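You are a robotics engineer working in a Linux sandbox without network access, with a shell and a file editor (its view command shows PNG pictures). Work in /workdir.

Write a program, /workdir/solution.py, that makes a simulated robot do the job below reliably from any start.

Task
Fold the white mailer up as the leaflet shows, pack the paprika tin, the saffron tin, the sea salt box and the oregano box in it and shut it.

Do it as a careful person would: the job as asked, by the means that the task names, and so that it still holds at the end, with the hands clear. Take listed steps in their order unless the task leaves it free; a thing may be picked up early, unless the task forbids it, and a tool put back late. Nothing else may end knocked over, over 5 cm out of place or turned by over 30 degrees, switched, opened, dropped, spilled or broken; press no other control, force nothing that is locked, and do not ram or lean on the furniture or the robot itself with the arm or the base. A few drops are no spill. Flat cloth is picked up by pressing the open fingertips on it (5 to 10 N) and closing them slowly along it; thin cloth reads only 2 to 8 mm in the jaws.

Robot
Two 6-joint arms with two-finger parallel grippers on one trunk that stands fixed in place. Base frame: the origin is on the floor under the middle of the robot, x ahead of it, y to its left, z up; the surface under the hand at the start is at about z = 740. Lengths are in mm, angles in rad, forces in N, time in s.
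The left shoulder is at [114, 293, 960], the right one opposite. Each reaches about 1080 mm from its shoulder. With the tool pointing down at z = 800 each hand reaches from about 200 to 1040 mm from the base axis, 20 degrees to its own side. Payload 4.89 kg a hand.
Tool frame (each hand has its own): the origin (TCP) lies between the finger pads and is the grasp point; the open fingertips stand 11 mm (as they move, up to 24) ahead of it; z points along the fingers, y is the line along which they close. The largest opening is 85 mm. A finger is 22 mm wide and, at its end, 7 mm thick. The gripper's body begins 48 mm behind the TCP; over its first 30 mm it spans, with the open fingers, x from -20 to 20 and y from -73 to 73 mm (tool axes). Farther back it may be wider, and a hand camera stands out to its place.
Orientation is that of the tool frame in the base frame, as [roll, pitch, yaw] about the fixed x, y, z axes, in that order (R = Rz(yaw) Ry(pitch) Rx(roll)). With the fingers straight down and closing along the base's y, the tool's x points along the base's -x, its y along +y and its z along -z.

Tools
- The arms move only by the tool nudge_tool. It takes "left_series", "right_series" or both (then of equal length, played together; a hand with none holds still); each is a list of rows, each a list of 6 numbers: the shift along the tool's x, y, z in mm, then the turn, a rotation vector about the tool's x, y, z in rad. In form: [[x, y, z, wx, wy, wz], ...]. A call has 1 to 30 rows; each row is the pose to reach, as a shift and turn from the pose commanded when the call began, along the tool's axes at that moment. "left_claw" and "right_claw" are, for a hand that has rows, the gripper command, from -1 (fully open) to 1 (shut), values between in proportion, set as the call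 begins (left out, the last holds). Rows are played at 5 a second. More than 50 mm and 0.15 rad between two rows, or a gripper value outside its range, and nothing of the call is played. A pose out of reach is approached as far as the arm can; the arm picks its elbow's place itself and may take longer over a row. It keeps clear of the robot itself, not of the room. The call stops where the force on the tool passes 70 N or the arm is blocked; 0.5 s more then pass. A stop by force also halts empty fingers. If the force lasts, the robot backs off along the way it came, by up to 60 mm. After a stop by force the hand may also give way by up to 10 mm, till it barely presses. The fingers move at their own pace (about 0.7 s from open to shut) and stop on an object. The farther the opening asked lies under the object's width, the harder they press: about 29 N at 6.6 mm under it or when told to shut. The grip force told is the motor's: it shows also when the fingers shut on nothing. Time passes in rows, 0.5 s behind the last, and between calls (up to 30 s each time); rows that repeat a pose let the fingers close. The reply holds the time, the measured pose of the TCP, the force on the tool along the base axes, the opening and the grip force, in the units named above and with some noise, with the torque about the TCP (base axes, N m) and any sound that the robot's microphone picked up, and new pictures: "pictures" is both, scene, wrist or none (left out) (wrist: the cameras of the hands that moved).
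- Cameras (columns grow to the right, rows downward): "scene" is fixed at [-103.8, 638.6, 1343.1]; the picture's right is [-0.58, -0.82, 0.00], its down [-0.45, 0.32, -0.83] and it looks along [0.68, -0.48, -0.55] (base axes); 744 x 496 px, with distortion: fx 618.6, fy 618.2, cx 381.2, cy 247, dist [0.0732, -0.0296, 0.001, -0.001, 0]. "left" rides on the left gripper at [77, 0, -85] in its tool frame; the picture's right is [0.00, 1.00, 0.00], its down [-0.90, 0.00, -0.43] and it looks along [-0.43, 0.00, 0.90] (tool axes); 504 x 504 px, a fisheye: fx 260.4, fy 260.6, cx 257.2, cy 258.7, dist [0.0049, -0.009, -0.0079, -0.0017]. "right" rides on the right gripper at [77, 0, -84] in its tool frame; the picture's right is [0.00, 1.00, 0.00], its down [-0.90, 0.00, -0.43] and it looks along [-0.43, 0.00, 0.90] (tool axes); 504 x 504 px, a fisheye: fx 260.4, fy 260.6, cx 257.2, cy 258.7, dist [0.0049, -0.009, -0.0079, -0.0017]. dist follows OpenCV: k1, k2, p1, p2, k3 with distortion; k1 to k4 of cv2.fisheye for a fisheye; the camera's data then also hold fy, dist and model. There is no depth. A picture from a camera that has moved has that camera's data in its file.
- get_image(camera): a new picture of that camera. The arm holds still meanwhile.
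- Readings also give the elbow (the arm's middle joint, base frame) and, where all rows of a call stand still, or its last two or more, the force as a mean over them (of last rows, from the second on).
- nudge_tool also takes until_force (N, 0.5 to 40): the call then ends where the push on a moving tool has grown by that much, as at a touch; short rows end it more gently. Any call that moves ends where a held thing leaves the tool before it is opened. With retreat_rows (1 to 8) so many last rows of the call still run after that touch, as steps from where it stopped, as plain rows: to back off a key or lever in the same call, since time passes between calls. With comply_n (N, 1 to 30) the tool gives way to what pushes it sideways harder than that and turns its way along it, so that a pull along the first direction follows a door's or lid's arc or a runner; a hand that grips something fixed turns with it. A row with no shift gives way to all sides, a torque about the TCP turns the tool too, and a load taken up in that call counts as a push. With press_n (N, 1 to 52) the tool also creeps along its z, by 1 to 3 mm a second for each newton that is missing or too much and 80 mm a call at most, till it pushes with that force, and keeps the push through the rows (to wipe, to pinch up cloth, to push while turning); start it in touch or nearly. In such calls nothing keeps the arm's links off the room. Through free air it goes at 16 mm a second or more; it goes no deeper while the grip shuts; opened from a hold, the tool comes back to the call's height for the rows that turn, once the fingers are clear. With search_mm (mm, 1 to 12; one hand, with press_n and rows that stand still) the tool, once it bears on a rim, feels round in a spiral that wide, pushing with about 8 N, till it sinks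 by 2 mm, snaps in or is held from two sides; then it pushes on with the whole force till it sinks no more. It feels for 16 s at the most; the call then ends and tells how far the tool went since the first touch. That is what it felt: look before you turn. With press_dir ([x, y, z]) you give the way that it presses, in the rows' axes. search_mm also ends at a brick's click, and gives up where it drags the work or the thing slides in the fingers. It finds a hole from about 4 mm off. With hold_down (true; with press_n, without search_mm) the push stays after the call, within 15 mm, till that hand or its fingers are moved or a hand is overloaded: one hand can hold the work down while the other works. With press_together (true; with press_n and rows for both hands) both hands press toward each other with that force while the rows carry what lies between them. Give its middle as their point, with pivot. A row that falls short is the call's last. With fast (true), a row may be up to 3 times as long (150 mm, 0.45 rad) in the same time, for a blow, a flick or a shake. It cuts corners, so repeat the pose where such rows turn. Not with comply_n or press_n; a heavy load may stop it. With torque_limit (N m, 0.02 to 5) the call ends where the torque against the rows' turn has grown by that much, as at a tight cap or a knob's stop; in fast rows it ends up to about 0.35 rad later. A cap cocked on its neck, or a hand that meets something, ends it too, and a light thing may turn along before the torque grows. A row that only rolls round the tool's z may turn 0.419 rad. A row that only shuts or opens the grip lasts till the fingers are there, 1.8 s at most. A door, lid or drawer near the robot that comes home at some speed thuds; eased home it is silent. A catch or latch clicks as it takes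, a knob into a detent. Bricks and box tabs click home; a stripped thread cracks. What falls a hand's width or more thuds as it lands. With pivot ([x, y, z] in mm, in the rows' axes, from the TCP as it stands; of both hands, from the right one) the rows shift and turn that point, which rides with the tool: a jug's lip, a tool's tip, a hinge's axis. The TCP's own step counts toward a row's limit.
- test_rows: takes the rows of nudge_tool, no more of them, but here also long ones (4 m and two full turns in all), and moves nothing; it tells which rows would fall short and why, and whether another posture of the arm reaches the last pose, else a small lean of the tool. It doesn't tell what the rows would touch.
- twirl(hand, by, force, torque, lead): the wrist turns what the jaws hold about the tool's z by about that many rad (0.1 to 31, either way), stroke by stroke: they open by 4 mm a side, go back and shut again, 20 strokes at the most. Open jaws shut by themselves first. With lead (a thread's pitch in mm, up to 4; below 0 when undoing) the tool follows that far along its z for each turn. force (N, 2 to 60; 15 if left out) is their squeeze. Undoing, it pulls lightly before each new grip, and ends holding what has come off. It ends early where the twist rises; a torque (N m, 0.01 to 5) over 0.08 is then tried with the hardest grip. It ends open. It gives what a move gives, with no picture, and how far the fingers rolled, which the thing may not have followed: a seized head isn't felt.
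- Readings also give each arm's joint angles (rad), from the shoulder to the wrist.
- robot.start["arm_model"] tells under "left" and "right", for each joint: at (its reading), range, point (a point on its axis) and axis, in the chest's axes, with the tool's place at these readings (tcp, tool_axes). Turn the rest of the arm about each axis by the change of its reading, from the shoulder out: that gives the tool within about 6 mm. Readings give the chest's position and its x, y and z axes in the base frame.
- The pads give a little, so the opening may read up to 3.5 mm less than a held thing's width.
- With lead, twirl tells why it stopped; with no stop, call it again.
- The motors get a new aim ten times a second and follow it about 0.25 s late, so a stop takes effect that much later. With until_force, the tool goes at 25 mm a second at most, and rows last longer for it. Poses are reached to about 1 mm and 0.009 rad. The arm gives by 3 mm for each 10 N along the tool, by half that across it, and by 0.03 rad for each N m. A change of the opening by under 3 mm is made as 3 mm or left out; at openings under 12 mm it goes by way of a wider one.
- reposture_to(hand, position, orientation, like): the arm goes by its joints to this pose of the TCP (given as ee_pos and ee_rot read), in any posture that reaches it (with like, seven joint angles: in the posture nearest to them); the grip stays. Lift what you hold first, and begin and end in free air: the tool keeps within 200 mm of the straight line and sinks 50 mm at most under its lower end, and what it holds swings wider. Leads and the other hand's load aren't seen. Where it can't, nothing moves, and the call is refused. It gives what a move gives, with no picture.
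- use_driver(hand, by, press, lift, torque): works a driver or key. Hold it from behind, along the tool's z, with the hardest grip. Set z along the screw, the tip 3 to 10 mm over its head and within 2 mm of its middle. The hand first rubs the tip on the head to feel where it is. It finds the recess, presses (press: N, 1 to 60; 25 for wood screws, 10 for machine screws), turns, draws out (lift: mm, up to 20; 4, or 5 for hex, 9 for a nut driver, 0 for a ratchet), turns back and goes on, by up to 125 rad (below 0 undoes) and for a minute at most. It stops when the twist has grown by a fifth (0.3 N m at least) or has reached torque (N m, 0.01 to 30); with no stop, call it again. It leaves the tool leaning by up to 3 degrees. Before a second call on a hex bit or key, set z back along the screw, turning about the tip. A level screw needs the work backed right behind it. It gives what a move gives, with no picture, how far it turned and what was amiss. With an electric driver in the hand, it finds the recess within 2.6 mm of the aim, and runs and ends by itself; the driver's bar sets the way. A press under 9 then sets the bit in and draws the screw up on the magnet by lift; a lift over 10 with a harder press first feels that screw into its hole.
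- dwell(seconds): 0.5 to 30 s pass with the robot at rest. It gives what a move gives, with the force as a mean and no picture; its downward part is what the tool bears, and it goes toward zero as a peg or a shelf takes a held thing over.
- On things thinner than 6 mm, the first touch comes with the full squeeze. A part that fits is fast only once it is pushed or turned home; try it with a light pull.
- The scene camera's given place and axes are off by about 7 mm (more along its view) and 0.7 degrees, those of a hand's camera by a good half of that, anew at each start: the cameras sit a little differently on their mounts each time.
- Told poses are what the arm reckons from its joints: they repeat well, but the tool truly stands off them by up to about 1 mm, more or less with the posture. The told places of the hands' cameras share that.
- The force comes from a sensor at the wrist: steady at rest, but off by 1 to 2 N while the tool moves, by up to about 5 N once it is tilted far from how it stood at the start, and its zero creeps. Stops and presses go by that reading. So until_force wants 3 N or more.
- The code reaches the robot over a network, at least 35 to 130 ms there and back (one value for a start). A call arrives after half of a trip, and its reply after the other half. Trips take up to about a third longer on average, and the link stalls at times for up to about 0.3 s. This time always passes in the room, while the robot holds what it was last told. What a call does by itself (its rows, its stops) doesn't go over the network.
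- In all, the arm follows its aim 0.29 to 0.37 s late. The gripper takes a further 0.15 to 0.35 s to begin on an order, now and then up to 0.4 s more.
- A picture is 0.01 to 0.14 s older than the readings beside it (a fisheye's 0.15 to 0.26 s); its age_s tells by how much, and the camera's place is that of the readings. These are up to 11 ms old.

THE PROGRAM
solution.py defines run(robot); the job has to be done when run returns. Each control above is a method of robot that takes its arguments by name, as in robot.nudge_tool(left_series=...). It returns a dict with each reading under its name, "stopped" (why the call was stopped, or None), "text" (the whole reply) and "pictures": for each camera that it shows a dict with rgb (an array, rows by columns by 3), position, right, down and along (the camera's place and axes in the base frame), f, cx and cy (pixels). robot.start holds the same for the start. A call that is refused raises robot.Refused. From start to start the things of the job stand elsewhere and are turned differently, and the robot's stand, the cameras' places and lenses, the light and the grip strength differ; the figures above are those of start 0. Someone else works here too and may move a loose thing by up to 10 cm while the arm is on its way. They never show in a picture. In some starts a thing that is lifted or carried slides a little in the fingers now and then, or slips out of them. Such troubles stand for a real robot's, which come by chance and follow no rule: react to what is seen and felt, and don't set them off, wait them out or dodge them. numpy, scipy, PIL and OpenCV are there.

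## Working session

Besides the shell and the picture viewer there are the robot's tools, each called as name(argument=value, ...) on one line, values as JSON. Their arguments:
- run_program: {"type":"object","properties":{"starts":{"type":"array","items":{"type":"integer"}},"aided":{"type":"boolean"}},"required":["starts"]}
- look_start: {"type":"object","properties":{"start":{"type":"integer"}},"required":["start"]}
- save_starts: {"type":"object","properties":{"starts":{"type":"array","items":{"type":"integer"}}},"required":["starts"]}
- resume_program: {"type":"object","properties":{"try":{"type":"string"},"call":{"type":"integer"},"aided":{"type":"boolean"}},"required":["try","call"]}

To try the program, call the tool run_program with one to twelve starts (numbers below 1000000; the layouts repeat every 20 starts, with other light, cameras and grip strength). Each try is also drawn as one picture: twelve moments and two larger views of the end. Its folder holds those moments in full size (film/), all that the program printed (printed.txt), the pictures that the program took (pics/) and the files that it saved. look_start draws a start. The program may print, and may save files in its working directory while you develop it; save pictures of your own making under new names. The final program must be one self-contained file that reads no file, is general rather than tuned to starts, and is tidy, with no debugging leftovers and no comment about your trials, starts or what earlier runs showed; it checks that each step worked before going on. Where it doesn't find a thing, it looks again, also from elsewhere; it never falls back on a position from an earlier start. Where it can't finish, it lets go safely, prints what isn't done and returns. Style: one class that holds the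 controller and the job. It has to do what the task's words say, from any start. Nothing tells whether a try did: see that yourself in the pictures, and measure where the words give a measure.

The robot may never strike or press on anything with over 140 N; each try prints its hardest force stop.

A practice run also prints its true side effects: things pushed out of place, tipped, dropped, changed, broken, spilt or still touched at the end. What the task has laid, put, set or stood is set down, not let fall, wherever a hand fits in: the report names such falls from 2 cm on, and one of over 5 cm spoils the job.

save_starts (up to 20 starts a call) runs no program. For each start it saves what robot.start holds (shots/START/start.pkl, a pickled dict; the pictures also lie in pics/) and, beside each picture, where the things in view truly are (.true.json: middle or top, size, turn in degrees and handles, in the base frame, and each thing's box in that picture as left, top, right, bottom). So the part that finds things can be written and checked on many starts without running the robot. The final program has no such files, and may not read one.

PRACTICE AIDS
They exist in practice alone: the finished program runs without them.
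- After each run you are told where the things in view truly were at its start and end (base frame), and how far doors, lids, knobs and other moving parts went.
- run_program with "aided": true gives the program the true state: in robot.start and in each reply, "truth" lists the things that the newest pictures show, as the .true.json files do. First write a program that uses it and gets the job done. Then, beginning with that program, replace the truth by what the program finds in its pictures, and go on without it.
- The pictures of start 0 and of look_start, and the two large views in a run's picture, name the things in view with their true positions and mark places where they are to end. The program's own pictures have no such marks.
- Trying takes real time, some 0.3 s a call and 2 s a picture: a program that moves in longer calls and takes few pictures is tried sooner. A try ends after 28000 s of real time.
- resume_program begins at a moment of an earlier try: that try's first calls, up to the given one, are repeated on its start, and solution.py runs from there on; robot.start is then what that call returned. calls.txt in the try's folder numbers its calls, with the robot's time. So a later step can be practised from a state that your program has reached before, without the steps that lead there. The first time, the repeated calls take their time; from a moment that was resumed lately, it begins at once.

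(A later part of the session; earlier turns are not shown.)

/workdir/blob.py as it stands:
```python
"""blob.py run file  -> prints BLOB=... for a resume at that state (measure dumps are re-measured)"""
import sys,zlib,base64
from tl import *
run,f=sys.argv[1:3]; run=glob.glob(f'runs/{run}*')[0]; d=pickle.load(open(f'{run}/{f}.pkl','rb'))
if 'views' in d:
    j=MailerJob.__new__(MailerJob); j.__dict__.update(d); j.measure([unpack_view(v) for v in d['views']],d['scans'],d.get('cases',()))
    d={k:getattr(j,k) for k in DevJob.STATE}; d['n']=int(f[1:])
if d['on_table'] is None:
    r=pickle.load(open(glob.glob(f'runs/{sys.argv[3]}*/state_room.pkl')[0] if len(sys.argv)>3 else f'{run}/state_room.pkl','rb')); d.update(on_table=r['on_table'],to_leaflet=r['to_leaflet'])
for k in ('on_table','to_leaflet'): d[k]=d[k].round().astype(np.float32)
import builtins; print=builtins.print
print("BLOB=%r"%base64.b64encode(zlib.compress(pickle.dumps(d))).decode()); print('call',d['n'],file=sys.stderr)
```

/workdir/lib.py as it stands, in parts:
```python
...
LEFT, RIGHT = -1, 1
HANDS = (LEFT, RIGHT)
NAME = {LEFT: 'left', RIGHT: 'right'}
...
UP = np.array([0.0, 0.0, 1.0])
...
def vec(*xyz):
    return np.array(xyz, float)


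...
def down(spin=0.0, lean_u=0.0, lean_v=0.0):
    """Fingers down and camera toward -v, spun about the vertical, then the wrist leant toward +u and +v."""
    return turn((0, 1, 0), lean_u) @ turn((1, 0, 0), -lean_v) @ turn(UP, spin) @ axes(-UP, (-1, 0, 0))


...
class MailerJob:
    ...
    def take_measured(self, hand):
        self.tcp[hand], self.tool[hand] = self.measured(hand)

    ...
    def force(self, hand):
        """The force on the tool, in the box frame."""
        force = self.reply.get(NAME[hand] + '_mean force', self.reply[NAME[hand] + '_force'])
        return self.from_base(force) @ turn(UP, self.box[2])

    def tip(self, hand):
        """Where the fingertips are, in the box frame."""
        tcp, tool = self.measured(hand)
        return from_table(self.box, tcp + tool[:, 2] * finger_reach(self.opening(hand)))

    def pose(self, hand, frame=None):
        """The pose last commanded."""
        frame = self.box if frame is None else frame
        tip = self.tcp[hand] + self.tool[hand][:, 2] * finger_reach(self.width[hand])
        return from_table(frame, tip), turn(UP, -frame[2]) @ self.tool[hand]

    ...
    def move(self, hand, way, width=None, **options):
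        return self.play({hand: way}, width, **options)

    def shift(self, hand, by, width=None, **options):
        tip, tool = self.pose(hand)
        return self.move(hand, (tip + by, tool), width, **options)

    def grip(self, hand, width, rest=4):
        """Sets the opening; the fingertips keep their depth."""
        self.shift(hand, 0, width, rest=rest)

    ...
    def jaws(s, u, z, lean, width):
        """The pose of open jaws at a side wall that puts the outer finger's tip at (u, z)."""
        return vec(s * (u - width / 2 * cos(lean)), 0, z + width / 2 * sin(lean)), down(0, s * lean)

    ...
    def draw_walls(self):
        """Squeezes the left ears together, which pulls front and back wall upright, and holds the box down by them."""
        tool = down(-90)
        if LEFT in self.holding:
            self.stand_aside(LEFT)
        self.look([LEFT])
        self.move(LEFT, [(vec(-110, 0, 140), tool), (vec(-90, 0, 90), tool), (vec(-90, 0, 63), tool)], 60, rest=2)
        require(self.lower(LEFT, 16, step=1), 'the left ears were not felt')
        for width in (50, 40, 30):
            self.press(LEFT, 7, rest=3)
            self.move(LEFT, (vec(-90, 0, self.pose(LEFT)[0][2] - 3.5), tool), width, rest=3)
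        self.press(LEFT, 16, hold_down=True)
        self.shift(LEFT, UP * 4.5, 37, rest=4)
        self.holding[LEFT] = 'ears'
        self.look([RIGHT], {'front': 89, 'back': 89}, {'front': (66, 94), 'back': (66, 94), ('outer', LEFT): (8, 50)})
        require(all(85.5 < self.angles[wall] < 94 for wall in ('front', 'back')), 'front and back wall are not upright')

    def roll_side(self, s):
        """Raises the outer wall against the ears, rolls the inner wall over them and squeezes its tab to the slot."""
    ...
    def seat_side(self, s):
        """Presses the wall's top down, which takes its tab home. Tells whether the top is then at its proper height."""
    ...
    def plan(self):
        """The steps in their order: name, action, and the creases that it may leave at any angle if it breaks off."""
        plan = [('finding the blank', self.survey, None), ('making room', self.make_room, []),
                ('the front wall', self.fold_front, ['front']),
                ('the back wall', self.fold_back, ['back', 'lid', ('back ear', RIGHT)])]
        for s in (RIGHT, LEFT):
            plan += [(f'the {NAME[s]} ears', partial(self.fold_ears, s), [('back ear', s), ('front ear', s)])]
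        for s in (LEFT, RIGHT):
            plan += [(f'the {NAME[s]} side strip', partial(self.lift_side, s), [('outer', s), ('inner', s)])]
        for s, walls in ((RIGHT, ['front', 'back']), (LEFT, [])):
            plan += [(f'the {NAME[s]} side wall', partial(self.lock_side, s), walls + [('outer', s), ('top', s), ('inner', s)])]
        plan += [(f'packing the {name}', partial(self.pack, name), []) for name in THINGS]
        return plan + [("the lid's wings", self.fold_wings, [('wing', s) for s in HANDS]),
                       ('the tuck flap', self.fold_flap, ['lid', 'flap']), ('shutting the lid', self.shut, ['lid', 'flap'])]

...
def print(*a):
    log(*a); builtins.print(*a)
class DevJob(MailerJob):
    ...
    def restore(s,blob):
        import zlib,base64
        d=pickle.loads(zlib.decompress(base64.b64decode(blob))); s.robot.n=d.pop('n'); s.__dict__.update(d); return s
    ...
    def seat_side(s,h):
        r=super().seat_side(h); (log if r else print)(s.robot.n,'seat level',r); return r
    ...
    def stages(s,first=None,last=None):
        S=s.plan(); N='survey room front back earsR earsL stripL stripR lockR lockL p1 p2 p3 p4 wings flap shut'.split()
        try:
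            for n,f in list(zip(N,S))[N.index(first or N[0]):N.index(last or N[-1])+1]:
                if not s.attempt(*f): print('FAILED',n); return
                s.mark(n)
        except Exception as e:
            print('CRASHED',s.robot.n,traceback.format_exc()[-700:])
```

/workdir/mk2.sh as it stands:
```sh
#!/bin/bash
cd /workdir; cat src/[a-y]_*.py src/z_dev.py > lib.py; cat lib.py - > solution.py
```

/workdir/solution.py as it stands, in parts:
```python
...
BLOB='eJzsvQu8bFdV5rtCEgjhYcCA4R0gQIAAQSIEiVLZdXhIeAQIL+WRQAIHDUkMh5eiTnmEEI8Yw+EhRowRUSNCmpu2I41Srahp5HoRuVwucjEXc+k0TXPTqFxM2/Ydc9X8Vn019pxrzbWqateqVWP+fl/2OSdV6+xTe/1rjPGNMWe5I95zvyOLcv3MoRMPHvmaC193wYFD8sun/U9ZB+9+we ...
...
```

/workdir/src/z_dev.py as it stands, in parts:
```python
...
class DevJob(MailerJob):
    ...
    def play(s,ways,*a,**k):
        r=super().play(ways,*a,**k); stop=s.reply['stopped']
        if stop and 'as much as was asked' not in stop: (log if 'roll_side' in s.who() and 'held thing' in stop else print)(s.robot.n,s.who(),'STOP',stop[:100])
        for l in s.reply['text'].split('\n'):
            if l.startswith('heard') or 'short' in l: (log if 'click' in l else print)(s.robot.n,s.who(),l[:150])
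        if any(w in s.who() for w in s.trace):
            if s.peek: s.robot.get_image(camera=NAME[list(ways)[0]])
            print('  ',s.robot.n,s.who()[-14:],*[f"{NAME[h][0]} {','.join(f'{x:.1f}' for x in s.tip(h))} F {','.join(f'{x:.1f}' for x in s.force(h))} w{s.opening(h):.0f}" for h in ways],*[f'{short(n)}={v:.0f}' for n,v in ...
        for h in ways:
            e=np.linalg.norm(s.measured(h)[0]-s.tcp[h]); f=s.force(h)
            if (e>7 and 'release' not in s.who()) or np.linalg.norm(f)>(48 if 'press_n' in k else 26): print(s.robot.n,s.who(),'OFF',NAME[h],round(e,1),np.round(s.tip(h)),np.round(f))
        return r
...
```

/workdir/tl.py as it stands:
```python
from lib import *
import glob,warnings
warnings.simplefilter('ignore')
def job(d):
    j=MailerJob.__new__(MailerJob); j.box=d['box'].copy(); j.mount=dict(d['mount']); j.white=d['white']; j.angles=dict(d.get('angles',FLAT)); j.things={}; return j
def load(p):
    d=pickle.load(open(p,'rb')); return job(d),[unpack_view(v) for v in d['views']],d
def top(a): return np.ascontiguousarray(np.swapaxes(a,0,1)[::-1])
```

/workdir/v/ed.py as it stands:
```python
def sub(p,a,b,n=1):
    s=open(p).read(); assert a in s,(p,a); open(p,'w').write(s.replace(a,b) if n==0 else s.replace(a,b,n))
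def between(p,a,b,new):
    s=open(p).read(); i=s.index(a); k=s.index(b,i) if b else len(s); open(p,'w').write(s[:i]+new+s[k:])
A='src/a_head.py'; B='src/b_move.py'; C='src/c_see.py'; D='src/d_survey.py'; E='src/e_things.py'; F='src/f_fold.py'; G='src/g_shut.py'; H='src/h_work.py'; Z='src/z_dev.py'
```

```bash
cd /workdir && tail -45 runs/072_start37/calls.txt | head -32 | tr '\n' ';'; (cat v/blob; cat <<'EOF'
def run(robot):
    j=DevJob(robot).restore(BLOB); j.trace=('',); j.peek=('Lo','Lt','Li'); s=LEFT
    for h in HANDS: j.take_measured(h)
    j.width[s]=2.5
    j.grip(s,16)
    j.move(s,j.jaws(s,88,16,0,16),step=5,rest=2)
    j.grip(s,0,rest=5)
    t,r=j.pose(s)
    for k in range(4):
        j.shift(s,-UP*3,step=1.5,rest=2); print(j.reply['text'][-300:] if 'click' in j.reply['text'] else '')
    j.grip(s,14,rest=5); j.grip(s,25); j.move(s, (vec(s * 85, 0, 72), down()), step=15)
    j.seat_side(s)
EOF
) | ./mk2.sh
```

```text
240 536.6 s get_image;241 536.6 s get_image;242 541.3 s nudge_tool;243 541.4 s get_image;244 543.5 s nudge_tool;245 543.5 s get_image;246 545.4 s nudge_tool;247 545.4 s get_image;248 547.7 s nudge_tool;249 547.8 s get_image;250 549.3 s nudge_tool;251 549.3 s get_image;252 550.8 s nudge_tool;253 550.9 s get_image;254 554.0 s nudge_tool;255 554.0 s get_image;256 556.7 s nudge_tool;257 556.8 s get_image;258 558.3 s nudge_tool;259 558.3 s get_image;260 560.4 s nudge_tool;261 560.5 s get_image;262 562.6 s nudge_tool;263 562.7 s get_image;264 565.1 s nudge_tool;265 566.6 s nudge_tool;266 566.7 s get_image;267 568.1 s nudge_tool;268 568.2 s get_image;269 570.5 s nudge_tool;270 570.5 s get_image;271 572.6 s nudge_tool;
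```

resume_program(try="072_start37", call=268, aided=true)

```text
start 37: the program ran to its end; ended at 600 s after 30 calls; force stops 0; side effects: kit box is still touched; picture: runs/073_start37/film.png
truly, at the start (base frame, mm): white mailer middle [417.0, -10.0, 741.0], turned -97.0 degrees; paprika tin middle [515.0, 223.0, 749.0], turned -89.0 degrees; white mailer inside top [421.0, -10.0, 743.0], turned -97.0 degrees; saffron tin middle [512.0, -234.0, 748.0], turned -95.0 degrees; sea salt box middle [352.0, -267.0, 749.0], turned -55.0 degrees; oregano box middle [386.0, 269.0, 749.0], turned -78.0 degrees; white mailer left back ear middle [506.0, 87.0, 741.0], turned to 0.0 degrees (shut 90.0, open 0.0); white mailer left inner wall middle [438.0, 163.0, 741.0], turned to -0.0 degrees (shut 90.0, open 0.0); white mailer left wall top middle [435.0, 134.0, 741.0], turned to -0.0 degrees (shut 90.0, open 0.0); white mailer left lid wing middle [583.0, 67.0, 741.0], turned to 0.0 degrees (shut 90.0, open 0.0); white mailer left outer wall middle [431.0, 104.0, 741.0], turned to -0.0 degrees (shut 90.0, open 0.0); white mailer right lid wing middle [560.0, -124.0, 741.0], turned to 0.0 degrees (shut 90.0, open 0.0); white mailer right back ear middle [480.0, -126.0, 741.0], turned to 0.0 degrees (shut 90.0, open 0.0); white mailer right inner wall middle [396.0, -183.0, 741.0], turned to -0.0 degrees (shut 90.0, open 0.0); white mailer right wall top middle [400.0, -154.0, 741.0], turned to -0.0 degrees (shut 90.0, open 0.0); white mailer right outer wall middle [403.0, -124.0, 741.0], turned to -0.0 degrees (shut 90.0, open 0.0)
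truly, at the end (base frame, mm): white mailer middle [476.0, 0.0, 741.0], turned -91.0 degrees; paprika tin middle [575.0, 269.0, 749.0], turned 0.0 degrees; white mailer inside top [480.0, 0.0, 743.0], turned -91.0 degrees; sea salt box middle [352.0, -267.0, 749.0], turned -55.0 degrees; oregano box middle [386.0, 269.0, 749.0], turned -78.0 degrees; white mailer right inner wall middle [474.0, -82.0, 768.0], turned to 84.6 degrees (shut 90.0, open 0.0); white mailer right outer wall middle [474.0, -89.0, 768.0], turned to 89.5 degrees (shut 90.0, open 0.0); white mailer right wall top middle [474.0, -86.0, 794.0], turned to 94.6 degrees (shut 90.0, open 0.0); white mailer front wall middle [424.0, 0.0, 768.0], turned to 88.8 degrees (shut 90.0, open 0.0); white mailer back wall middle [528.0, -1.0, 768.0], turned to 88.8 degrees (shut 90.0, open 0.0); white mailer left inner wall middle [477.0, 98.0, 797.0], turned to 78.8 degrees (shut 90.0, open 0.0); white mailer left lid wing middle [556.0, 95.0, 838.0], turned to -0.0 degrees (shut 90.0, open 0.0); white mailer left wall top middle [477.0, 122.0, 786.0], turned to 33.6 degrees (shut 90.0, open 0.0); white mailer left back ear middle [507.0, 86.0, 767.0], turned to 85.2 degrees (shut 90.0, open 0.0); white mailer left front ear middle [447.0, 87.0, 767.0], turned to 85.2 degrees (shut 90.0, open 0.0); white mailer left outer wall middle [477.0, 105.0, 762.0], turned to 50.5 degrees (shut 90.0, open 0.0)
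truly, parts that move: white mailer left back ear turns from 90 (shut) to 0 (open) degrees: 0 at the start, 0 to 90.1 on the way, 85.2 at the end; white mailer left inner wall turns from 90 (shut) to 0 (open) degrees: -0 at the start, -0 to 139.4 on the way, 78.8 at the end; white mailer left wall top turns from 90 (shut) to 0 (open) degrees: -0 at the start, -0 to 60 on the way, 33.6 at the end; white mailer left lid wing turns from 90 (shut) to 0 (open) degrees: 0 at the start, 0 to 0 on the way, -0 at the end; white mailer left outer wall turns from 90 (shut) to 0 (open) degrees: -0 at the start, -0.1 to 90.6 on the way, 50.5 at the end; white mailer right lid wing turns from 90 (shut) to 0 (open) degrees: 0 at the start, 0 to 0 on the way, 0 at the end; white mailer right back ear turns from 90 (shut) to 0 (open) degrees: 0 at the start, 0 to 89.4 on the way, 89.4 at the end; white mailer right inner wall turns from 90 (shut) to 0 (open) degrees: -0 at the start, -0 to 84.6 on the way, 84.6 at the end
   243 grip/shift l -85.2,-0.2,6.0 F 2.2,-0.9,-1.3 w16 Lo=90 Li=122 Lt=53
   245  l -81.0,-0.0,15.2 F -1.7,0.0,-3.7 w17 Li=123 Lo=90 Lt=44
   247 grip/shift l -83.8,0.3,15.6 F -11.1,0.2,-0.9 w9 Li=122 Lo=90 Lt=58
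   249 shift l -83.7,0.3,15.6 F -11.2,0.1,3.8 w9 Li=121 Lo=90 Lt=58

   251 shift l -83.5,0.4,15.5 F -12.3,-1.8,11.4 w9 Li=121 Lo=90 Lt=59

   253 shift l -83.4,0.4,15.5 F -13.4,-3.6,19.2 w9 Li=120 Lo=90 Lt=59
253 shift OFF left 9.4 [-83.   0.  16.] [-13.  -4.  19.]

   255 shift l -83.3,0.5,15.4 F -14.5,-5.3,26.8 w9 Li=120 Lo=90 Lt=60
255 shift OFF left 12.1 [-83.   1.  15.] [-15.  -5.  27.]

   257 grip/shift l -80.6,-0.1,5.6 F -1.9,-0.1,2.8 w15 Li=120 Lo=90 Lt=53
   259 grip/shift l -80.5,-0.2,4.7 F 1.5,-0.4,-1.0 w26 Lo=90 Li=115 Lt=51
   261  l -85.9,0.2,72.4 F 0.8,0.4,-0.7 w26 Li=79 Lt=34 Lo=52
   263 ide/grip/shift l -85.9,-0.2,72.5 F 0.7,0.5,-0.6 w0 Li=79 Lt=34 Lo=52
   265 side/seat_side l -82.1,0.1,62.7 F 0.6,0.2,-0.7 w0 Li=79 Lt=34 Lo=52
   267 de/lower/shift l -82.1,0.2,55.3 F 0.2,0.4,0.2 w0 Li=88 Lt=35 Lo=51
   269 eat_side/press l -81.9,0.1,54.5 F -0.7,-2.8,14.2 w0 Li=88 Lt=35 Lo=51
   271 /release/shift l -82.6,-0.4,108.3 F 0.5,0.0,-1.0 w0 Li=79 Lt=34 Lo=50
```

```bash
cd /workdir && python3 blob.py 071_start36 m260 > v/blob; (cat v/blob; cat <<'EOF'
def run(robot):
    j=DevJob(robot).restore(BLOB); j.trace=('roll_side','seat_side'); j.peek=('Lo','Lt','Li')
    j.roll_side(LEFT); j.seat_side(LEFT)
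EOF
) | ./mk2.sh; cat >> src/z_dev.py <<'EOF'
EOF
python3 - <<'EOF'
exec(open('v/ed.py').read())
sub(Z,"if l.startswith('heard') or 'short' in l:","if l.startswith('heard') or 'short' in l or 'click' in l:")
EOF
(cat v/blob; cat <<'EOF'
def run(robot):
    j=DevJob(robot).restore(BLOB); j.trace=('roll_side','seat_side'); j.peek=('Lo','Lt','Li')
    j.roll_side(LEFT); j.seat_side(LEFT)
EOF
) | ./mk2.sh
```

```text
call 260
```

resume_program(try="071_start36", call=260, aided=true)

```text
start 36: the program ran to its end; ended at 629 s after 40 calls; force stops 1, the hardest at 70 N; side effects: kit box is still touched; picture: runs/074_start36/film.png
truly, at the start (base frame, mm): white mailer middle [439.0, 82.0, 741.0], turned -110.0 degrees; paprika tin middle [380.0, 422.0, 749.0], turned -139.0 degrees; white mailer inside top [443.0, 81.0, 743.0], turned -110.0 degrees; saffron tin middle [345.0, -214.0, 748.0], turned 127.0 degrees; sea salt box middle [625.0, -151.0, 749.0], turned -88.0 degrees; oregano box middle [509.0, 385.0, 749.0], turned -172.0 degrees; white mailer right lid wing middle [551.0, -62.0, 741.0], turned to 0.0 degrees (shut 90.0, open 0.0); white mailer tuck flap middle [652.0, 3.0, 741.0], turned to -0.0 degrees (shut 90.0, open 0.0); white mailer lid middle [584.0, 28.0, 741.0], turned to -0.0 degrees (shut 90.0, open 0.0); white mailer right back ear middle [473.0, -45.0, 741.0], turned to 0.0 degrees (shut 90.0, open 0.0); white mailer back wall middle [512.0, 55.0, 741.0], turned to -0.0 degrees (shut 90.0, open 0.0); white mailer left inner wall middle [500.0, 245.0, 741.0], turned to -0.0 degrees (shut 90.0, open 0.0); white mailer left lid wing middle [618.0, 118.0, 741.0], turned to 0.0 degrees (shut 90.0, open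 0.0); white mailer right inner wall middle [378.0, -81.0, 741.0], turned to -0.0 degrees (shut 90.0, open 0.0); white mailer right wall top middle [388.0, -53.0, 741.0], turned to -0.0 degrees (shut 90.0, open 0.0); white mailer right outer wall middle [399.0, -26.0, 741.0], turned to -0.0 degrees (shut 90.0, open 0.0)
truly, at the end (base frame, mm): white mailer middle [468.0, 2.0, 741.0], turned -90.0 degrees; paprika tin middle [380.0, 422.0, 749.0], turned -139.0 degrees; white mailer inside top [472.0, 2.0, 743.0], turned -90.0 degrees; saffron tin middle [345.0, -214.0, 748.0], turned 127.0 degrees; sea salt box middle [732.0, -156.0, 749.0], turned -1.0 degrees; oregano box middle [516.0, 432.0, 749.0], turned -180.0 degrees; white mailer right inner wall middle [468.0, -80.0, 768.0], turned to 84.6 degrees (shut 90.0, open 0.0); white mailer right outer wall middle [468.0, -87.0, 768.0], turned to 89.5 degrees (shut 90.0, open 0.0); white mailer right wall top middle [468.0, -83.0, 794.0], turned to 94.6 degrees (shut 90.0, open 0.0); white mailer front wall middle [416.0, 2.0, 768.0], turned to 89.3 degrees (shut 90.0, open 0.0); white mailer back wall middle [520.0, 2.0, 768.0], turned to 89.2 degrees (shut 90.0, open 0.0); white mailer left wall top middle [468.0, 87.0, 794.0], turned to 94.4 degrees (shut 90.0, open 0.0); white mailer left lid wing middle [545.0, 98.0, 839.0], turned to -0.0 degrees (shut 90.0, open 0.0); white mailer left inner wall middle [468.0, 83.0, 768.0], turned to 84.8 degrees (shut 90.0, open 0.0); white mailer left outer wall middle [468.0, 90.0, 768.0], turned to 89.5 degrees (shut 90.0, open 0.0); white mailer lid middle [545.0, 2.0, 838.0], turned to -28.7 degrees (shut 90.0, open 0.0)
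truly, parts that move: white mailer right lid wing turns from 90 (shut) to 0 (open) degrees: 0 at the start, 0 to 0 on the way, -0 at the end; white mailer tuck flap turns from 90 (shut) to 0 (open) degrees: -0 at the start, -0 to -0 on the way, -0 at the end; white mailer lid turns from 90 (shut) to 0 (open) degrees: -0 at the start, -53.1 to -0 on the way, -28.7 at the end; white mailer right back ear turns from 90 (shut) to 0 (open) degrees: 0 at the start, -11.9 to 143.7 on the way, 89.4 at the end; white mailer back wall turns from 90 (shut) to 0 (open) degrees: -0 at the start, -0 to 132.7 on the way, 89.2 at the end; white mailer left inner wall turns from 90 (shut) to 0 (open) degrees: -0 at the start, -0 to 109.4 on the way, 84.8 at the end; white mailer left lid wing turns from 90 (shut) to 0 (open) degrees: 0 at the start, 0 to 0 on the way, -0 at the end; white mailer right inner wall turns from 90 (shut) to 0 (open) degrees: -0 at the start, -0 to 101.8 on the way, 84.6 at the end
   262 roll_side l -184.1,0.2,19.2 F -1.0,2.1,-0.8 w28 Li=15 Lt=1 Lo=33
   264 roll_side l -143.3,0.0,64.8 F -0.8,2.4,-1.5 w28 Li=15 Lt=1 Lo=56
   266 roll_side l -102.5,0.1,67.2 F -1.4,2.4,-1.0 w44 Li=18 Lt=4 Lo=83
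   268 roll_side l -75.5,0.5,62.9 F -2.9,2.8,0.1 w44 Lt=21 Li=35 Lo=90
   270 roll_side l -76.9,0.9,60.3 F -0.8,2.4,2.0 w36 Lt=23 Li=37 Lo=90
   272 roll_side l -79.7,0.4,58.0 F -0.3,1.6,3.7 w29 Lt=25 Li=38 Lo=90
   274 roll_side l -76.3,0.0,34.0 F 0.6,0.9,3.4 w28 Lt=98 Li=36 Lo=89
   276 roll_side l -73.2,0.8,6.7 F 0.0,-0.0,4.1 w35 Li=53 Lo=89 Lt=98
   278 roll_side l -75.7,0.5,5.1 F -1.9,0.8,0.3 w28 Li=62 Lo=89 Lt=96
   280 roll_side l -79.4,0.9,5.8 F -3.4,-1.3,0.2 w21 Li=86 Lo=89 Lt=81
   282 roll_side l -83.3,1.1,6.0 F -3.7,0.0,0.1 w13 Li=106 Lo=90 Lt=70
   284 roll_side l -85.3,1.2,6.1 F 0.5,1.6,0.3 w9 Li=109 Lo=90 Lt=71
   286 ide/grip/shift l -85.4,0.9,6.3 F 0.4,0.8,0.0 w14 Li=102 Lo=90 Lt=77
   288 ide/grip/shift l -85.4,1.0,6.3 F 0.4,0.3,0.0 w25 Li=102 Lo=90 Lt=78
   290 roll_side l -85.0,0.2,72.5 F 0.5,0.5,-0.3 w25 Lt=78 Li=101 Lo=90
   292 ide/grip/shift l -85.0,-0.1,72.5 F 0.5,0.5,-0.4 w0 Lt=78 Li=101 Lo=90
   294 side/seat_side l -82.0,-0.0,62.7 F 0.0,0.3,0.2 w0 Lt=78 Li=101 Lo=90
   296 de/lower/shift l -82.2,0.6,56.5 F 0.0,0.7,1.2 w0 Lt=81 Li=98 Lo=90
   298 eat_side/press l -81.3,0.5,54.6 F -0.0,-1.5,12.2 w0 Lt=94 Li=85 Lo=90
   300 /release/shift l -81.9,0.2,108.2 F 0.1,0.3,-0.2 w0 Lt=94 Li=85
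```

```bash
cd /workdir && grep -n -i click runs/074_start36/log.txt | cut -c1-220; python3 - <<'EOF'
exec(open('v/ed.py').read())
between(H,"        for s in (LEFT, RIGHT):\n            plan += [(f'the {NAME[s]} side strip'","        plan += [(f'packing","""        for s, walls in ((RIGHT, ['front', 'back']), (LEFT, [])):
            plan += [(f'the {NAME[s]} side strip', partial(self.lift_side, s), [('outer', s), ('inner', s)]),
                     (f'the {NAME[s]} side wall', partial(self.lock_side, s), walls + [('outer', s), ('top', s), ('inner', s)])]
""")
sub(Z,"stripL stripR lockR lockL","stripR lockR stripL lockL")
sub(F,", ('outer', LEFT): (8, 50)}","}")
EOF
python3 blob.py 071_start37 state_earsL > v/blob; (cat v/blob; cat <<'EOF'
def run(robot):
    j=DevJob(robot).restore(BLOB); j.trace=('draw_walls',); j.peek=('F','B','LFe','LBe','Lo')
    j.stages('stripR','lockL')
EOF
) | ./mk2.sh
```

```text
18:295 t_side/seat_side/lower/shift heard: clickcall 147
```

resume_program(try="071_start37", call=147, aided=true)

```text
start 37: the program ran to its end; ended at 592 s after 131 calls; force stops 0; side effects: none; picture: runs/075_start37/film.png
truly, at the start (base frame, mm): white mailer middle [417.0, -10.0, 741.0], turned -97.0 degrees; paprika tin middle [515.0, 223.0, 749.0], turned -89.0 degrees; white mailer inside top [421.0, -10.0, 743.0], turned -97.0 degrees; saffron tin middle [512.0, -234.0, 748.0], turned -95.0 degrees; sea salt box middle [352.0, -267.0, 749.0], turned -55.0 degrees; oregano box middle [386.0, 269.0, 749.0], turned -78.0 degrees; white mailer left back ear middle [506.0, 87.0, 741.0], turned to 0.0 degrees (shut 90.0, open 0.0); white mailer left inner wall middle [438.0, 163.0, 741.0], turned to -0.0 degrees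 (shut 90.0, open 0.0); white mailer left wall top middle [435.0, 134.0, 741.0], turned to -0.0 degrees (shut 90.0, open 0.0); white mailer left lid wing middle [583.0, 67.0, 741.0], turned to 0.0 degrees (shut 90.0, open 0.0); white mailer left outer wall middle [431.0, 104.0, 741.0], turned to -0.0 degrees (shut 90.0, open 0.0); white mailer right lid wing middle [560.0, -124.0, 741.0], turned to 0.0 degrees (shut 90.0, open 0.0); white mailer right back ear middle [480.0, -126.0, 741.0], turned to 0.0 degrees (shut 90.0, open 0.0); white mailer right inner wall middle [396.0, -183.0, 741.0], turned to -0.0 degrees (shut 90.0, open 0.0); white mailer right wall top middle [400.0, -154.0, 741.0], turned to -0.0 degrees (shut 90.0, open 0.0); white mailer right outer wall middle [403.0, -124.0, 741.0], turned to -0.0 degrees (shut 90.0, open 0.0)
truly, at the end (base frame, mm): white mailer middle [476.0, 0.0, 741.0], turned -90.0 degrees; paprika tin middle [575.0, 269.0, 749.0], turned 0.0 degrees; white mailer inside top [480.0, 0.0, 743.0], turned -90.0 degrees; saffron tin middle [577.0, -268.0, 748.0], turned 180.0 degrees; sea salt box middle [352.0, -267.0, 749.0], turned -55.0 degrees; oregano box middle [386.0, 269.0, 749.0], turned -78.0 degrees; white mailer left lid wing middle [554.0, 96.0, 838.0], turned to -0.0 degrees (shut 90.0, open 0.0); white mailer left wall top middle [476.0, 85.0, 794.0], turned to 94.8 degrees (shut 90.0, open 0.0); white mailer tuck flap middle [591.0, -1.0, 900.0], turned to -0.0 degrees (shut 90.0, open 0.0); white mailer lid middle [554.0, 0.0, 837.0], turned to -30.2 degrees (shut 90.0, open 0.0); white mailer left inner wall middle [476.0, 81.0, 768.0], turned to 84.4 degrees (shut 90.0, open 0.0); white mailer left outer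 wall middle [476.0, 89.0, 768.0], turned to 89.5 degrees (shut 90.0, open 0.0); white mailer front wall middle [424.0, 0.0, 768.0], turned to 89.4 degrees (shut 90.0, open 0.0); white mailer back wall middle [528.0, 0.0, 768.0], turned to 89.3 degrees (shut 90.0, open 0.0); white mailer right wall top middle [475.0, -85.0, 794.0], turned to 94.7 degrees (shut 90.0, open 0.0); white mailer right lid wing middle [553.0, -97.0, 838.0], turned to 0.0 degrees (shut 90.0, open 0.0)
truly, parts that move: white mailer left back ear turns from 90 (shut) to 0 (open) degrees: 0 at the start, 0 to 144.7 on the way, 89.4 at the end; white mailer left inner wall turns from 90 (shut) to 0 (open) degrees: -0 at the start, -0 to 99.6 on the way, 84.4 at the end; white mailer left wall top turns from 90 (shut) to 0 (open) degrees: -0 at the start, -0 to 98.6 on the way, 94.8 at the end; white mailer left lid wing turns from 90 (shut) to 0 (open) degrees: 0 at the start, 0 to 0 on the way, -0 at the end; white mailer left outer wall turns from 90 (shut) to 0 (open) degrees: -0 at the start, -0.1 to 90.5 on the way, 89.5 at the end; white mailer right lid wing turns from 90 (shut) to 0 (open) degrees: 0 at the start, 0 to 0 on the way, 0 at the end; white mailer right back ear turns from 90 (shut) to 0 (open) degrees: 0 at the start, -11.7 to 144.2 on the way, 89.4 at the end; white mailer right inner wall turns from 90 (shut) to 0 (open) degrees: -0 at the start, -0 to 109.9 on the way, 84.5 at the end
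   177 ide/draw_walls l -62.5,-30.6,198.8 F 0.9,-0.9,-0.8 w0 LFe=78 LBe=80 F=75
   181 ide/draw_walls l -90.1,-0.4,63.3 F 0.9,0.2,-1.0 w60 LBe=80 LFe=78 Lo=0 F=75 B=70
   183 ls/lower/shift l -90.0,-0.1,52.8 F -0.0,0.2,0.4 w60 LBe=80 LFe=78 Lo=0 F=75 B=70
   185 aw_walls/press l -90.0,0.6,51.5 F -0.2,-0.3,4.8 w60 LBe=80 LFe=78 Lo=0 B=72 F=76
   187 ide/draw_walls l -90.0,0.0,48.1 F -0.0,0.2,5.8 w48 LBe=80 LFe=78 Lo=0 B=81 F=84
   189 aw_walls/press l -90.4,-0.2,47.5 F 0.4,0.1,5.7 w48 LBe=80 LFe=78 Lo=0 B=82 F=85
   191 ide/draw_walls l -89.9,0.4,43.9 F -0.2,-0.1,6.0 w40 LBe=80 LFe=78 Lo=0 B=89 F=91
   193 aw_walls/press l -89.9,-0.2,43.9 F -1.0,0.2,6.2 w40 LBe=80 LFe=78 Lo=0 B=89 F=91
   195 ide/draw_walls l -89.7,0.3,40.2 F -0.7,0.4,7.6 w31 LBe=81 LFe=78 Lo=0 B=93 F=92
   197 aw_walls/press l -89.6,1.0,39.6 F -1.6,0.2,14.8 w31 LBe=81 LFe=78 Lo=0 B=93 F=93
   199 aw_walls/shift l -89.8,0.4,40.6 F 0.1,-0.5,7.1 w39 LBe=81 LFe=78 Lo=0 B=90 F=91
   201 ide/draw_walls r 63.3,-26.9,197.9 F 0.5,0.1,0.1 w0 LBe=81 LFe=78 Lo=0 B=90 F=91
```

```bash
cd /workdir && grep -v "^   " runs/075_start37/log.txt | cut -c1-170; cat runs/075_start37/printed.txt | grep -v "^   "
```

```text
156 lift_side/hold_floor/hold q=0.86 box=-1,475,-1 ERR[-1.9  1.5  0.2] F=75 B=70 lid=-30 LBe=83 LFe=81 RBe=78 RFe=79
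166 lift_side q=0.78 box=1,475,-1 ERR[0.  1.3 0.2] LBe=80 Ri=12 RFe=82
173 lift_side q=0.83 box=1,475,-1 Ro=47
== stripR call 173 t=400 real=84
179 lock_side/draw_walls q=0.94 box=-0,475,-1 ERR[-1.   1.2  0.1]
203 lock_side/draw_walls q=0.78 box=0,475,-1 F=91 B=91 Ro=41 RBe=86 RFe=87
222 t_side/seat_side/lower/shift heard: click
224 seat level True
229 lock_side q=0.83 box=-1,476,-1 ERR[-1.4  1.3  0.3] Ro=88 RBe=89 RFe=90
== lockR call 229 t=484 real=191
236 lift_side/hold_floor/hold q=0.82 box=-1,476,-1
245 lift_side q=0.82 box=-0,477,-0 ERR[-0.7  1.4  0.1] Li=10
252 lift_side q=0.77 box=-1,477,-1 ERR[-0.4  1.2 -0.2] Lo=42 Li=16 LBe=84 LFe=84
== stripL call 252 t=536 real=253
265 lock_side/roll_side heard: click
273 seat level True
278 lock_side q=0.77 box=-0,477,-0 ERR[-0.2  1.5  0.1] Lo=89 LBe=89 LFe=89
== lockL call 278 t=592 real=316
```

```bash
cd /workdir && cat runs/071_start36/printed.txt | cut -c1-260; sed -n 55,72p runs/071_start36/calls.txt | tr '\n' ';'; cat runs/066_start3/printed.txt | cut -c1-200 | tail -8; python3 blob.py 071_start36 state_room > v/blob; (cat v/blob; cat <<'EOF'
def run(robot):
    j=DevJob(robot).restore(BLOB)
    orig=j.play
    def play(*a,**k):
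        try: r=orig(*a,**k)
        finally: print(j.robot.n, np.round(j.tip(LEFT),1), np.round(j.force(LEFT),1), np.round(j.tip(RIGHT),1), np.round(j.force(RIGHT),1))
        return r
    j.play=play
    try: j.stages('front','front')
    except Trouble: pass
EOF
) | ./mk2.sh
```

```text
Trouble with the front wall: the arm was stopped: stopped in row 7 (left hand): the force on the tool passed its limit at 70 N (the readings are from after the stop); the commanded pose is now the measured one.
  at 68 [] 
346 pack/put_in/carry STOP stopped in row 8 (left hand): the held thing left the tool; the commanded pose is now the measured o
355 packed oregano box False [-431.   52.] -1 (array([-378.,   39.,    9.]), -179)
DONE
55 108.7 s nudge_tool;56 108.8 s get_image;57 108.8 s get_image;58 113.2 s nudge_tool;59 116.7 s nudge_tool;60 120.0 s nudge_tool;61 122.3 s nudge_tool;62 124.8 s nudge_tool;63 128.0 s nudge_tool;64 128.1 s get_image;65 128.1 s get_image;66 132.8 s nudge_tool;67 135.3 s nudge_tool;68 137.1 s nudge_tool;69 137.2 s get_image;70 137.3 s get_image;71 137.3 s get_image;72 140.3 s nudge_tool;=survey:18 27 make_room/park pick sea salt box False [382. 472.  75.] 58.0
=room:76 FAILED 79 [] the arm was stopped: stopped in row 7 (left hand): the force on the tool passed its limit at 70 N (the readings are from after the stop); the commanded pose is now the measured o
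{'F': 0, 'B': 0, 'RFe': 0, 'Lo': 0, 'LBe': 0, 'LFe': 1, 'Ro': 0, 'RBe': 0, 'Lt': 0, 'lid': 0}call 65
```

resume_program(try="071_start36", call=65, aided=true)

```text
start 36: the program ran to its end; ended at 171 s after 15 calls; force stops 0; side effects: kit box is still touched; picture: runs/076_start36/film.png
truly, at the start (base frame, mm): white mailer middle [439.0, 82.0, 741.0], turned -110.0 degrees; paprika tin middle [380.0, 422.0, 749.0], turned -139.0 degrees; white mailer inside top [443.0, 81.0, 743.0], turned -110.0 degrees; saffron tin middle [345.0, -214.0, 748.0], turned 127.0 degrees; sea salt box middle [625.0, -151.0, 749.0], turned -88.0 degrees; oregano box middle [509.0, 385.0, 749.0], turned -172.0 degrees; white mailer right lid wing middle [551.0, -62.0, 741.0], turned to 0.0 degrees (shut 90.0, open 0.0); white mailer tuck flap middle [652.0, 3.0, 741.0], turned to -0.0 degrees (shut 90.0, open 0.0); white mailer lid middle [584.0, 28.0, 741.0], turned to -0.0 degrees (shut 90.0, open 0.0); white mailer right back ear middle [473.0, -45.0, 741.0], turned to 0.0 degrees (shut 90.0, open 0.0); white mailer back wall middle [512.0, 55.0, 741.0], turned to -0.0 degrees (shut 90.0, open 0.0); white mailer left inner wall middle [500.0, 245.0, 741.0], turned to -0.0 degrees (shut 90.0, open 0.0); white mailer left lid wing middle [618.0, 118.0, 741.0], turned to 0.0 degrees (shut 90.0, open 0.0); white mailer right inner wall middle [378.0, -81.0, 741.0], turned to -0.0 degrees (shut 90.0, open 0.0); white mailer right wall top middle [388.0, -53.0, 741.0], turned to -0.0 degrees (shut 90.0, open 0.0); white mailer right outer wall middle [399.0, -26.0, 741.0], turned to -0.0 degrees (shut 90.0, open 0.0)
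truly, at the end (base frame, mm): white mailer middle [463.0, -1.0, 741.0], turned -90.0 degrees; paprika tin middle [380.0, 422.0, 749.0], turned -139.0 degrees; white mailer inside top [467.0, -1.0, 743.0], turned -90.0 degrees; saffron tin middle [345.0, -214.0, 748.0], turned 127.0 degrees; sea salt box middle [732.0, -156.0, 749.0], turned -1.0 degrees; oregano box middle [516.0, 432.0, 749.0], turned -180.0 degrees; white mailer back wall middle [542.0, -1.0, 741.0], turned to 0.1 degrees (shut 90.0, open 0.0); white mailer front wall middle [406.0, -1.0, 767.0], turned to 77.1 degrees (shut 90.0, open 0.0); white mailer left outer wall middle [464.0, 114.0, 742.0], turned to 0.1 degrees (shut 90.0, open 0.0); white mailer left back ear middle [540.0, 106.0, 742.0], turned to 0.1 degrees (shut 90.0, open 0.0); white mailer left front ear middle [406.0, 107.0, 766.0], turned to 0.1 degrees (shut 90.0, open 0.0); white mailer right outer wall middle [463.0, -116.0, 742.0], turned to 0.1 degrees (shut 90.0, open 0.0); white mailer right back ear middle [540.0, -108.0, 742.0], turned to 0.6 degrees (shut 90.0, open 0.0); white mailer lid middle [618.0, -1.0, 742.0], turned to -0.0 degrees (shut 90.0, open 0.0); white mailer left wall top middle [464.0, 144.0, 742.0], turned to 0.0 degrees (shut 90.0, open 0.0); white mailer right front ear middle [406.0, -108.0, 766.0], turned to 0.0 degrees (shut 90.0, open 0.0)
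truly, parts that move: white mailer right lid wing turns from 90 (shut) to 0 (open) degrees: 0 at the start, 0 to 0 on the way, 0 at the end; white mailer tuck flap turns from 90 (shut) to 0 (open) degrees: -0 at the start, -0 to -0 on the way, -0 at the end; white mailer lid turns from 90 (shut) to 0 (open) degrees: -0 at the start, -0 to -0 on the way, -0 at the end; white mailer right back ear turns from 90 (shut) to 0 (open) degrees: 0 at the start, 0 to 0.7 on the way, 0.6 at the end; white mailer back wall turns from 90 (shut) to 0 (open) degrees: -0 at the start, -0 to 0.1 on the way, 0.1 at the end; white mailer left inner wall turns from 90 (shut) to 0 (open) degrees: -0 at the start, -0 to -0 on the way, 0 at the end; white mailer left lid wing turns from 90 (shut) to 0 (open) degrees: 0 at the start, 0 to 0 on the way, 0 at the end; white mailer right inner wall turns from 90 (shut) to 0 (open) degrees: -0 at the start, -0 to -0 on the way, -0 at the end
66 [-4.3 15.3  5.6] [-4.2 -8.3 39.3] [  12.4 -120.7    4.8] [-0.   0.8 -0.2]
67 [-4.3 15.4  5.6] [-4.1 -7.7 39.1] [  11.8 -120.4   -0. ] [-0.1  0.5 -0.3]
68 [-4.1 16.6  5.5] [-2.9 -4.1 38. ] [ 1.280e+01 -1.136e+02 -1.000e-01] [  1.3 -13.8   5.3]
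69 [-4.1 17.4  5.3] [-1.8 -2.2 39.2] [ 1.280e+01 -1.129e+02  1.000e-01] [  1.6 -17.2   6.2]
70 [-4.1 17.8  5.3] [-1.8 -1.2 38.9] [ 1.280e+01 -1.124e+02  1.000e-01] [  1.4 -18.    6.3]
71 [-3.9 20.2  5.3] [-2.6  3.2 39.8] [ 13.6 -95.6  36.4] [  4.6 -19.6  11.7]
72 [-3.9 20.2  5.3] [-2.7  2.6 41. ] [  12.4 -120.4   31.3] [ 0.1  0.8 -0.8]
74 [-3.8 18.3  5.3] [-2.5  2.3 40.6] [ 12.  -34.1  32.6] [-1.3 -2.1  2.5]
76 [-3.8 18.3  5.3] [-2.3  2.5 40.5] [ 12.5 -33.9  32.4] [-1.3 -1.9  1.9]
77 [-3.8 18.3  5.3] [-2.3  2.4 40.7] [ 12.9 -94.9 105.4] [-0.2  1.1 -0.6]
78 [-3.7 18.3  5.3] [-2.3  2.3 40.6] [ 64.4 -27.8 197.6] [-0.1  3.2 -0.3]
```

```bash
cd /workdir && grep -n -A6 "== room" runs/071_start36/log.txt | cut -c1-200; grep -B3 "== room" runs/071_start36/log.txt | cut -c1-200; ls runs/071_start36/pics | sed -n 1,60p | tr '\n' ' '
```

```text
8:== room call 65 t=128 real=113
9-Trouble with the front wall: the arm was stopped: stopped in row 7 (left hand): the force on the tool passed its limit at 70 N (the readings are from after the stop); the commanded pose is now the m
10-  at 68 [] 
11-{'F': 0, 'B': 0, 'RFe': 0, 'Lo': 1, 'LBe': 0, 'LFe': 0, 'Ro': 0, 'RBe': 1, 'lid': 0, 'Lt': 0, 'Lw': 0}
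12-79  q=0.99 box=-0,460,-0
13-86 fold_front/pin_blank/hold q=0.96 box=-1,461,-0
14-102 fold_front/stand_up q=0.98 box=-0,466,0 F=79
54 slide [-83. 439. -20.] [  0. 460.  -0.] moved
57 make_room/review q=1.00 box=-1,458,-1
65 make_room/pin_blank/hold q=0.95 box=-1,458,-1
== room call 65 t=128 real=113
000_left.json 000_left.png 000_right.json 000_right.png 000_scene.json 000_scene.png 002_left.json 002_left.png 003_right.json 003_right.png 006_left.json 006_left.png 007_right.json 007_right.png 009_left.json 009_left.png 010_right.json 010_right.png 013_left.json 013_left.png 014_right.json 014_right.png 016_left.json 016_left.png 017_right.json 017_right.png 020_left.json 020_left.png 021_right.json 021_right.png 027_left.json 027_left.png 043_right.json 043_right.png 056_left.json 056_left.png 057_right.json 057_right.png 073_left.json 073_left.png 074_right.json 074_right.png 083_left.json 083_left.png 084_right.json 084_right.png 089_scene.json 089_scene.png 090_left.json 090_left.png 091_right.json 091_right.png 100_left.json 100_left.png 101_right.json 101_right.png 109_left.json 109_left.png 110_right.json 110_right.png 
```

```bash
cd /workdir && grep -h " packed " runs/06[6-9]*/log.txt runs/07[01]*/log.txt | cut -d' ' -f3- | sed 's/(array//' | sort | awk '{printf "%s; ", $0} END{print ""}' | sed 's/paprika tin //g; s/saffron tin //g; s/sea salt box //g; s/oregano box //g; s/True //g; s/  */ /g' | cut -c1-3500; grep -h "STOP\|False" runs/06[6-9]*/log.txt runs/07[01]*/log.txt | grep -v roll_side | cut -c1-90
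```

```text
False [-431. 52.] -1 ([-378., 39., 9.]), -179); [-24. 0.] -1 ([-25., -0., 31.]), 1); [-24. 0.] -1 ([-25., -2., 31.]), 1); [-24. 2.] 0 ([-24., 0., 31.]), -179); [-24. 2.] 0 ([-25., 1., 31.]), 180); [-25. 1.] -1 ([-25., -1., 31.]), 1); [-25. 1.] -1 ([-26., -1., 31.]), 1); [-25. 1.] -2 ([-26., -0., 31.]), 2); [-25. 2.] 0 ([-25., 2., 31.]), -180); [-25. 4.] -1 ([-24., 3., 31.]), 1); [-25. -0.] -2 ([-25., -2., 31.]), -178); [-26. 1.] -1 ([-25., 1., 31.]), -180); [-26. 1.] -1 ([-26., -0., 31.]), 1); [-26. 2.] 0 ([-24., -1., 31.]), 0); [-26. 2.] 1 ([-25., 0., 31.]), 0); [-28. 1.] 1 ([-27., 1., 31.]), 0); False [-309. -124.] 0 ([-260., -53., 9.]), -2); [-24. 1.] -1 ([-25., 0., 12.]), -179); [-24. 1.] -2 ([-25., -1., 12.]), -178); [-25. 0.] 0 ([-25., -0., 12.]), -180); [-25. 0.] 0 ([-25., -2., 12.]), -180); [-25. 1.] -1 ([-26., -1., 12.]), 1); [-25. -0.] -2 ([-25., -1., 12.]), 2); [-25. -2.] -1 ([-24., -3., 12.]), 1); [-26. 0.] 0 ([-26., -0., 12.]), 180); [-26. 1.] 0 ([-24., -2., 12.]), 0); [-26. -0.] -1 ([-26., -1., 12.]), -180); [-26. -0.] -1 ([-26., -1., 12.]), 1); [-26. -0.] 1 ([-26., -1., 12.]), 0); [-27. 0.] -1 ([-26., -0., 12.]), -180); [-27. 0.] -1 ([-27., -2., 12.]), 2); [-27. 0.] 1 ([-26., -0., 12.]), -1); [-27. 1.] 0 ([-25., -1., 12.]), 0); False [267. 164.] -1 ([268., 157., 8.]), -1); [28. 0.] -1 ([28., -2., 11.]), 1); [28. 1.] 0 ([29., 0., 11.]), -180); [28. 1.] 0 ([29., -0., 11.]), -180); [28. 2.] 1 ([29., 2., 11.]), -1); [28. 3.] -1 ([29., -0., 11.]), -179); [29. 1.] 1 ([30., -1., 11.]), -1); [29. 2.] -1 ([29., 3., 11.]), 1); [29. 2.] -2 ([28., 2., 11.]), 1); [29. -0.] -1 ([28., 1., 11.]), 1); [29. -0.] -1 ([28., -1., 11.]), 1); [29. -0.] 0 ([29., 1., 11.]), 1); [29. -1.] -2 ([29., -0., 11.]), 2); [30. 1.] -1 ([29., -1., 11.]), -178); [30. 1.] 0 ([29.,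 0., 11.]), 0); [31. 0.] -1 ([31., -1., 11.]), 1); False [ 240. -137.] -1 ([228., -25., 9.]), 1); [27. 1.] -1 ([29., -1., 29.]), 0); [28. 0.] 1 ([29., 1., 29.]), 179); [28. 1.] -1 ([28., -1., 29.]), -180); [28. -0.] -1 ([29., -1., 29.]), -179); [28. -0.] 0 ([28., 1., 29.]), -180); [28. -1.] 0 ([29., 0., 29.]), 0); [29. 0.] 0 ([29., 0., 29.]), 180); [29. 0.] 1 ([29., -1., 29.]), 0); [29. 1.] 0 ([30., 1., 29.]), -180); [29. -0.] 1 ([28., -2., 29.]), 2); [29. -1.] -1 ([29., 1., 29.]), 1); [29. -1.] -2 ([29., -1., 29.]), -179); [29. -1.] 1 ([29., -3., 29.]), 2); [30. -1.] -1 ([29., 1., 29.]), 1); [30. -1.] -2 ([29., 1., 29.]), 2); 
27 make_room/park pick sea salt box False [382. 472.  75.] 58.0
278 pack_all/pack/put_in/carry STOP stopped in row 8 (left hand): the held thing left the 
287 packed paprika tin False [-309. -124.] 0 (array([-260.,  -53.,    9.]), -2)
298 pack pick saffron tin False [324. 275. -90.] 75.2
318 pack/pick/pick/carry STOP stopped in row 5 (right hand): the held thing left the tool;
320 pack pick saffron tin False [274. 410.   0.] 54.0
344 pack/pick/pick/carry STOP stopped in row 5 (right hand): the held thing left the tool;
346 pack pick sea salt box False [436. 474.   0.] 58.4
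27 make_room/park/carry STOP stopped in row 4 (right hand): the held thing left the tool; 
313 pack/put_in/carry STOP stopped in row 5 (right hand): the held thing left the tool; th
322 packed saffron tin False [267. 164.] -1 (array([268., 157.,   8.]), -1)
325 pack/put_in/carry STOP stopped in row 8 (right hand): the held thing left the tool; th
334 packed sea salt box False [ 240. -137.] -1 (array([228., -25.,   9.]), 1)
346 pack/put_in/carry STOP stopped in row 8 (left hand): the held thing left the tool; the
355 packed oregano box False [-431.   52.] -1 (array([-378.,   39.,    9.]), -179)
```

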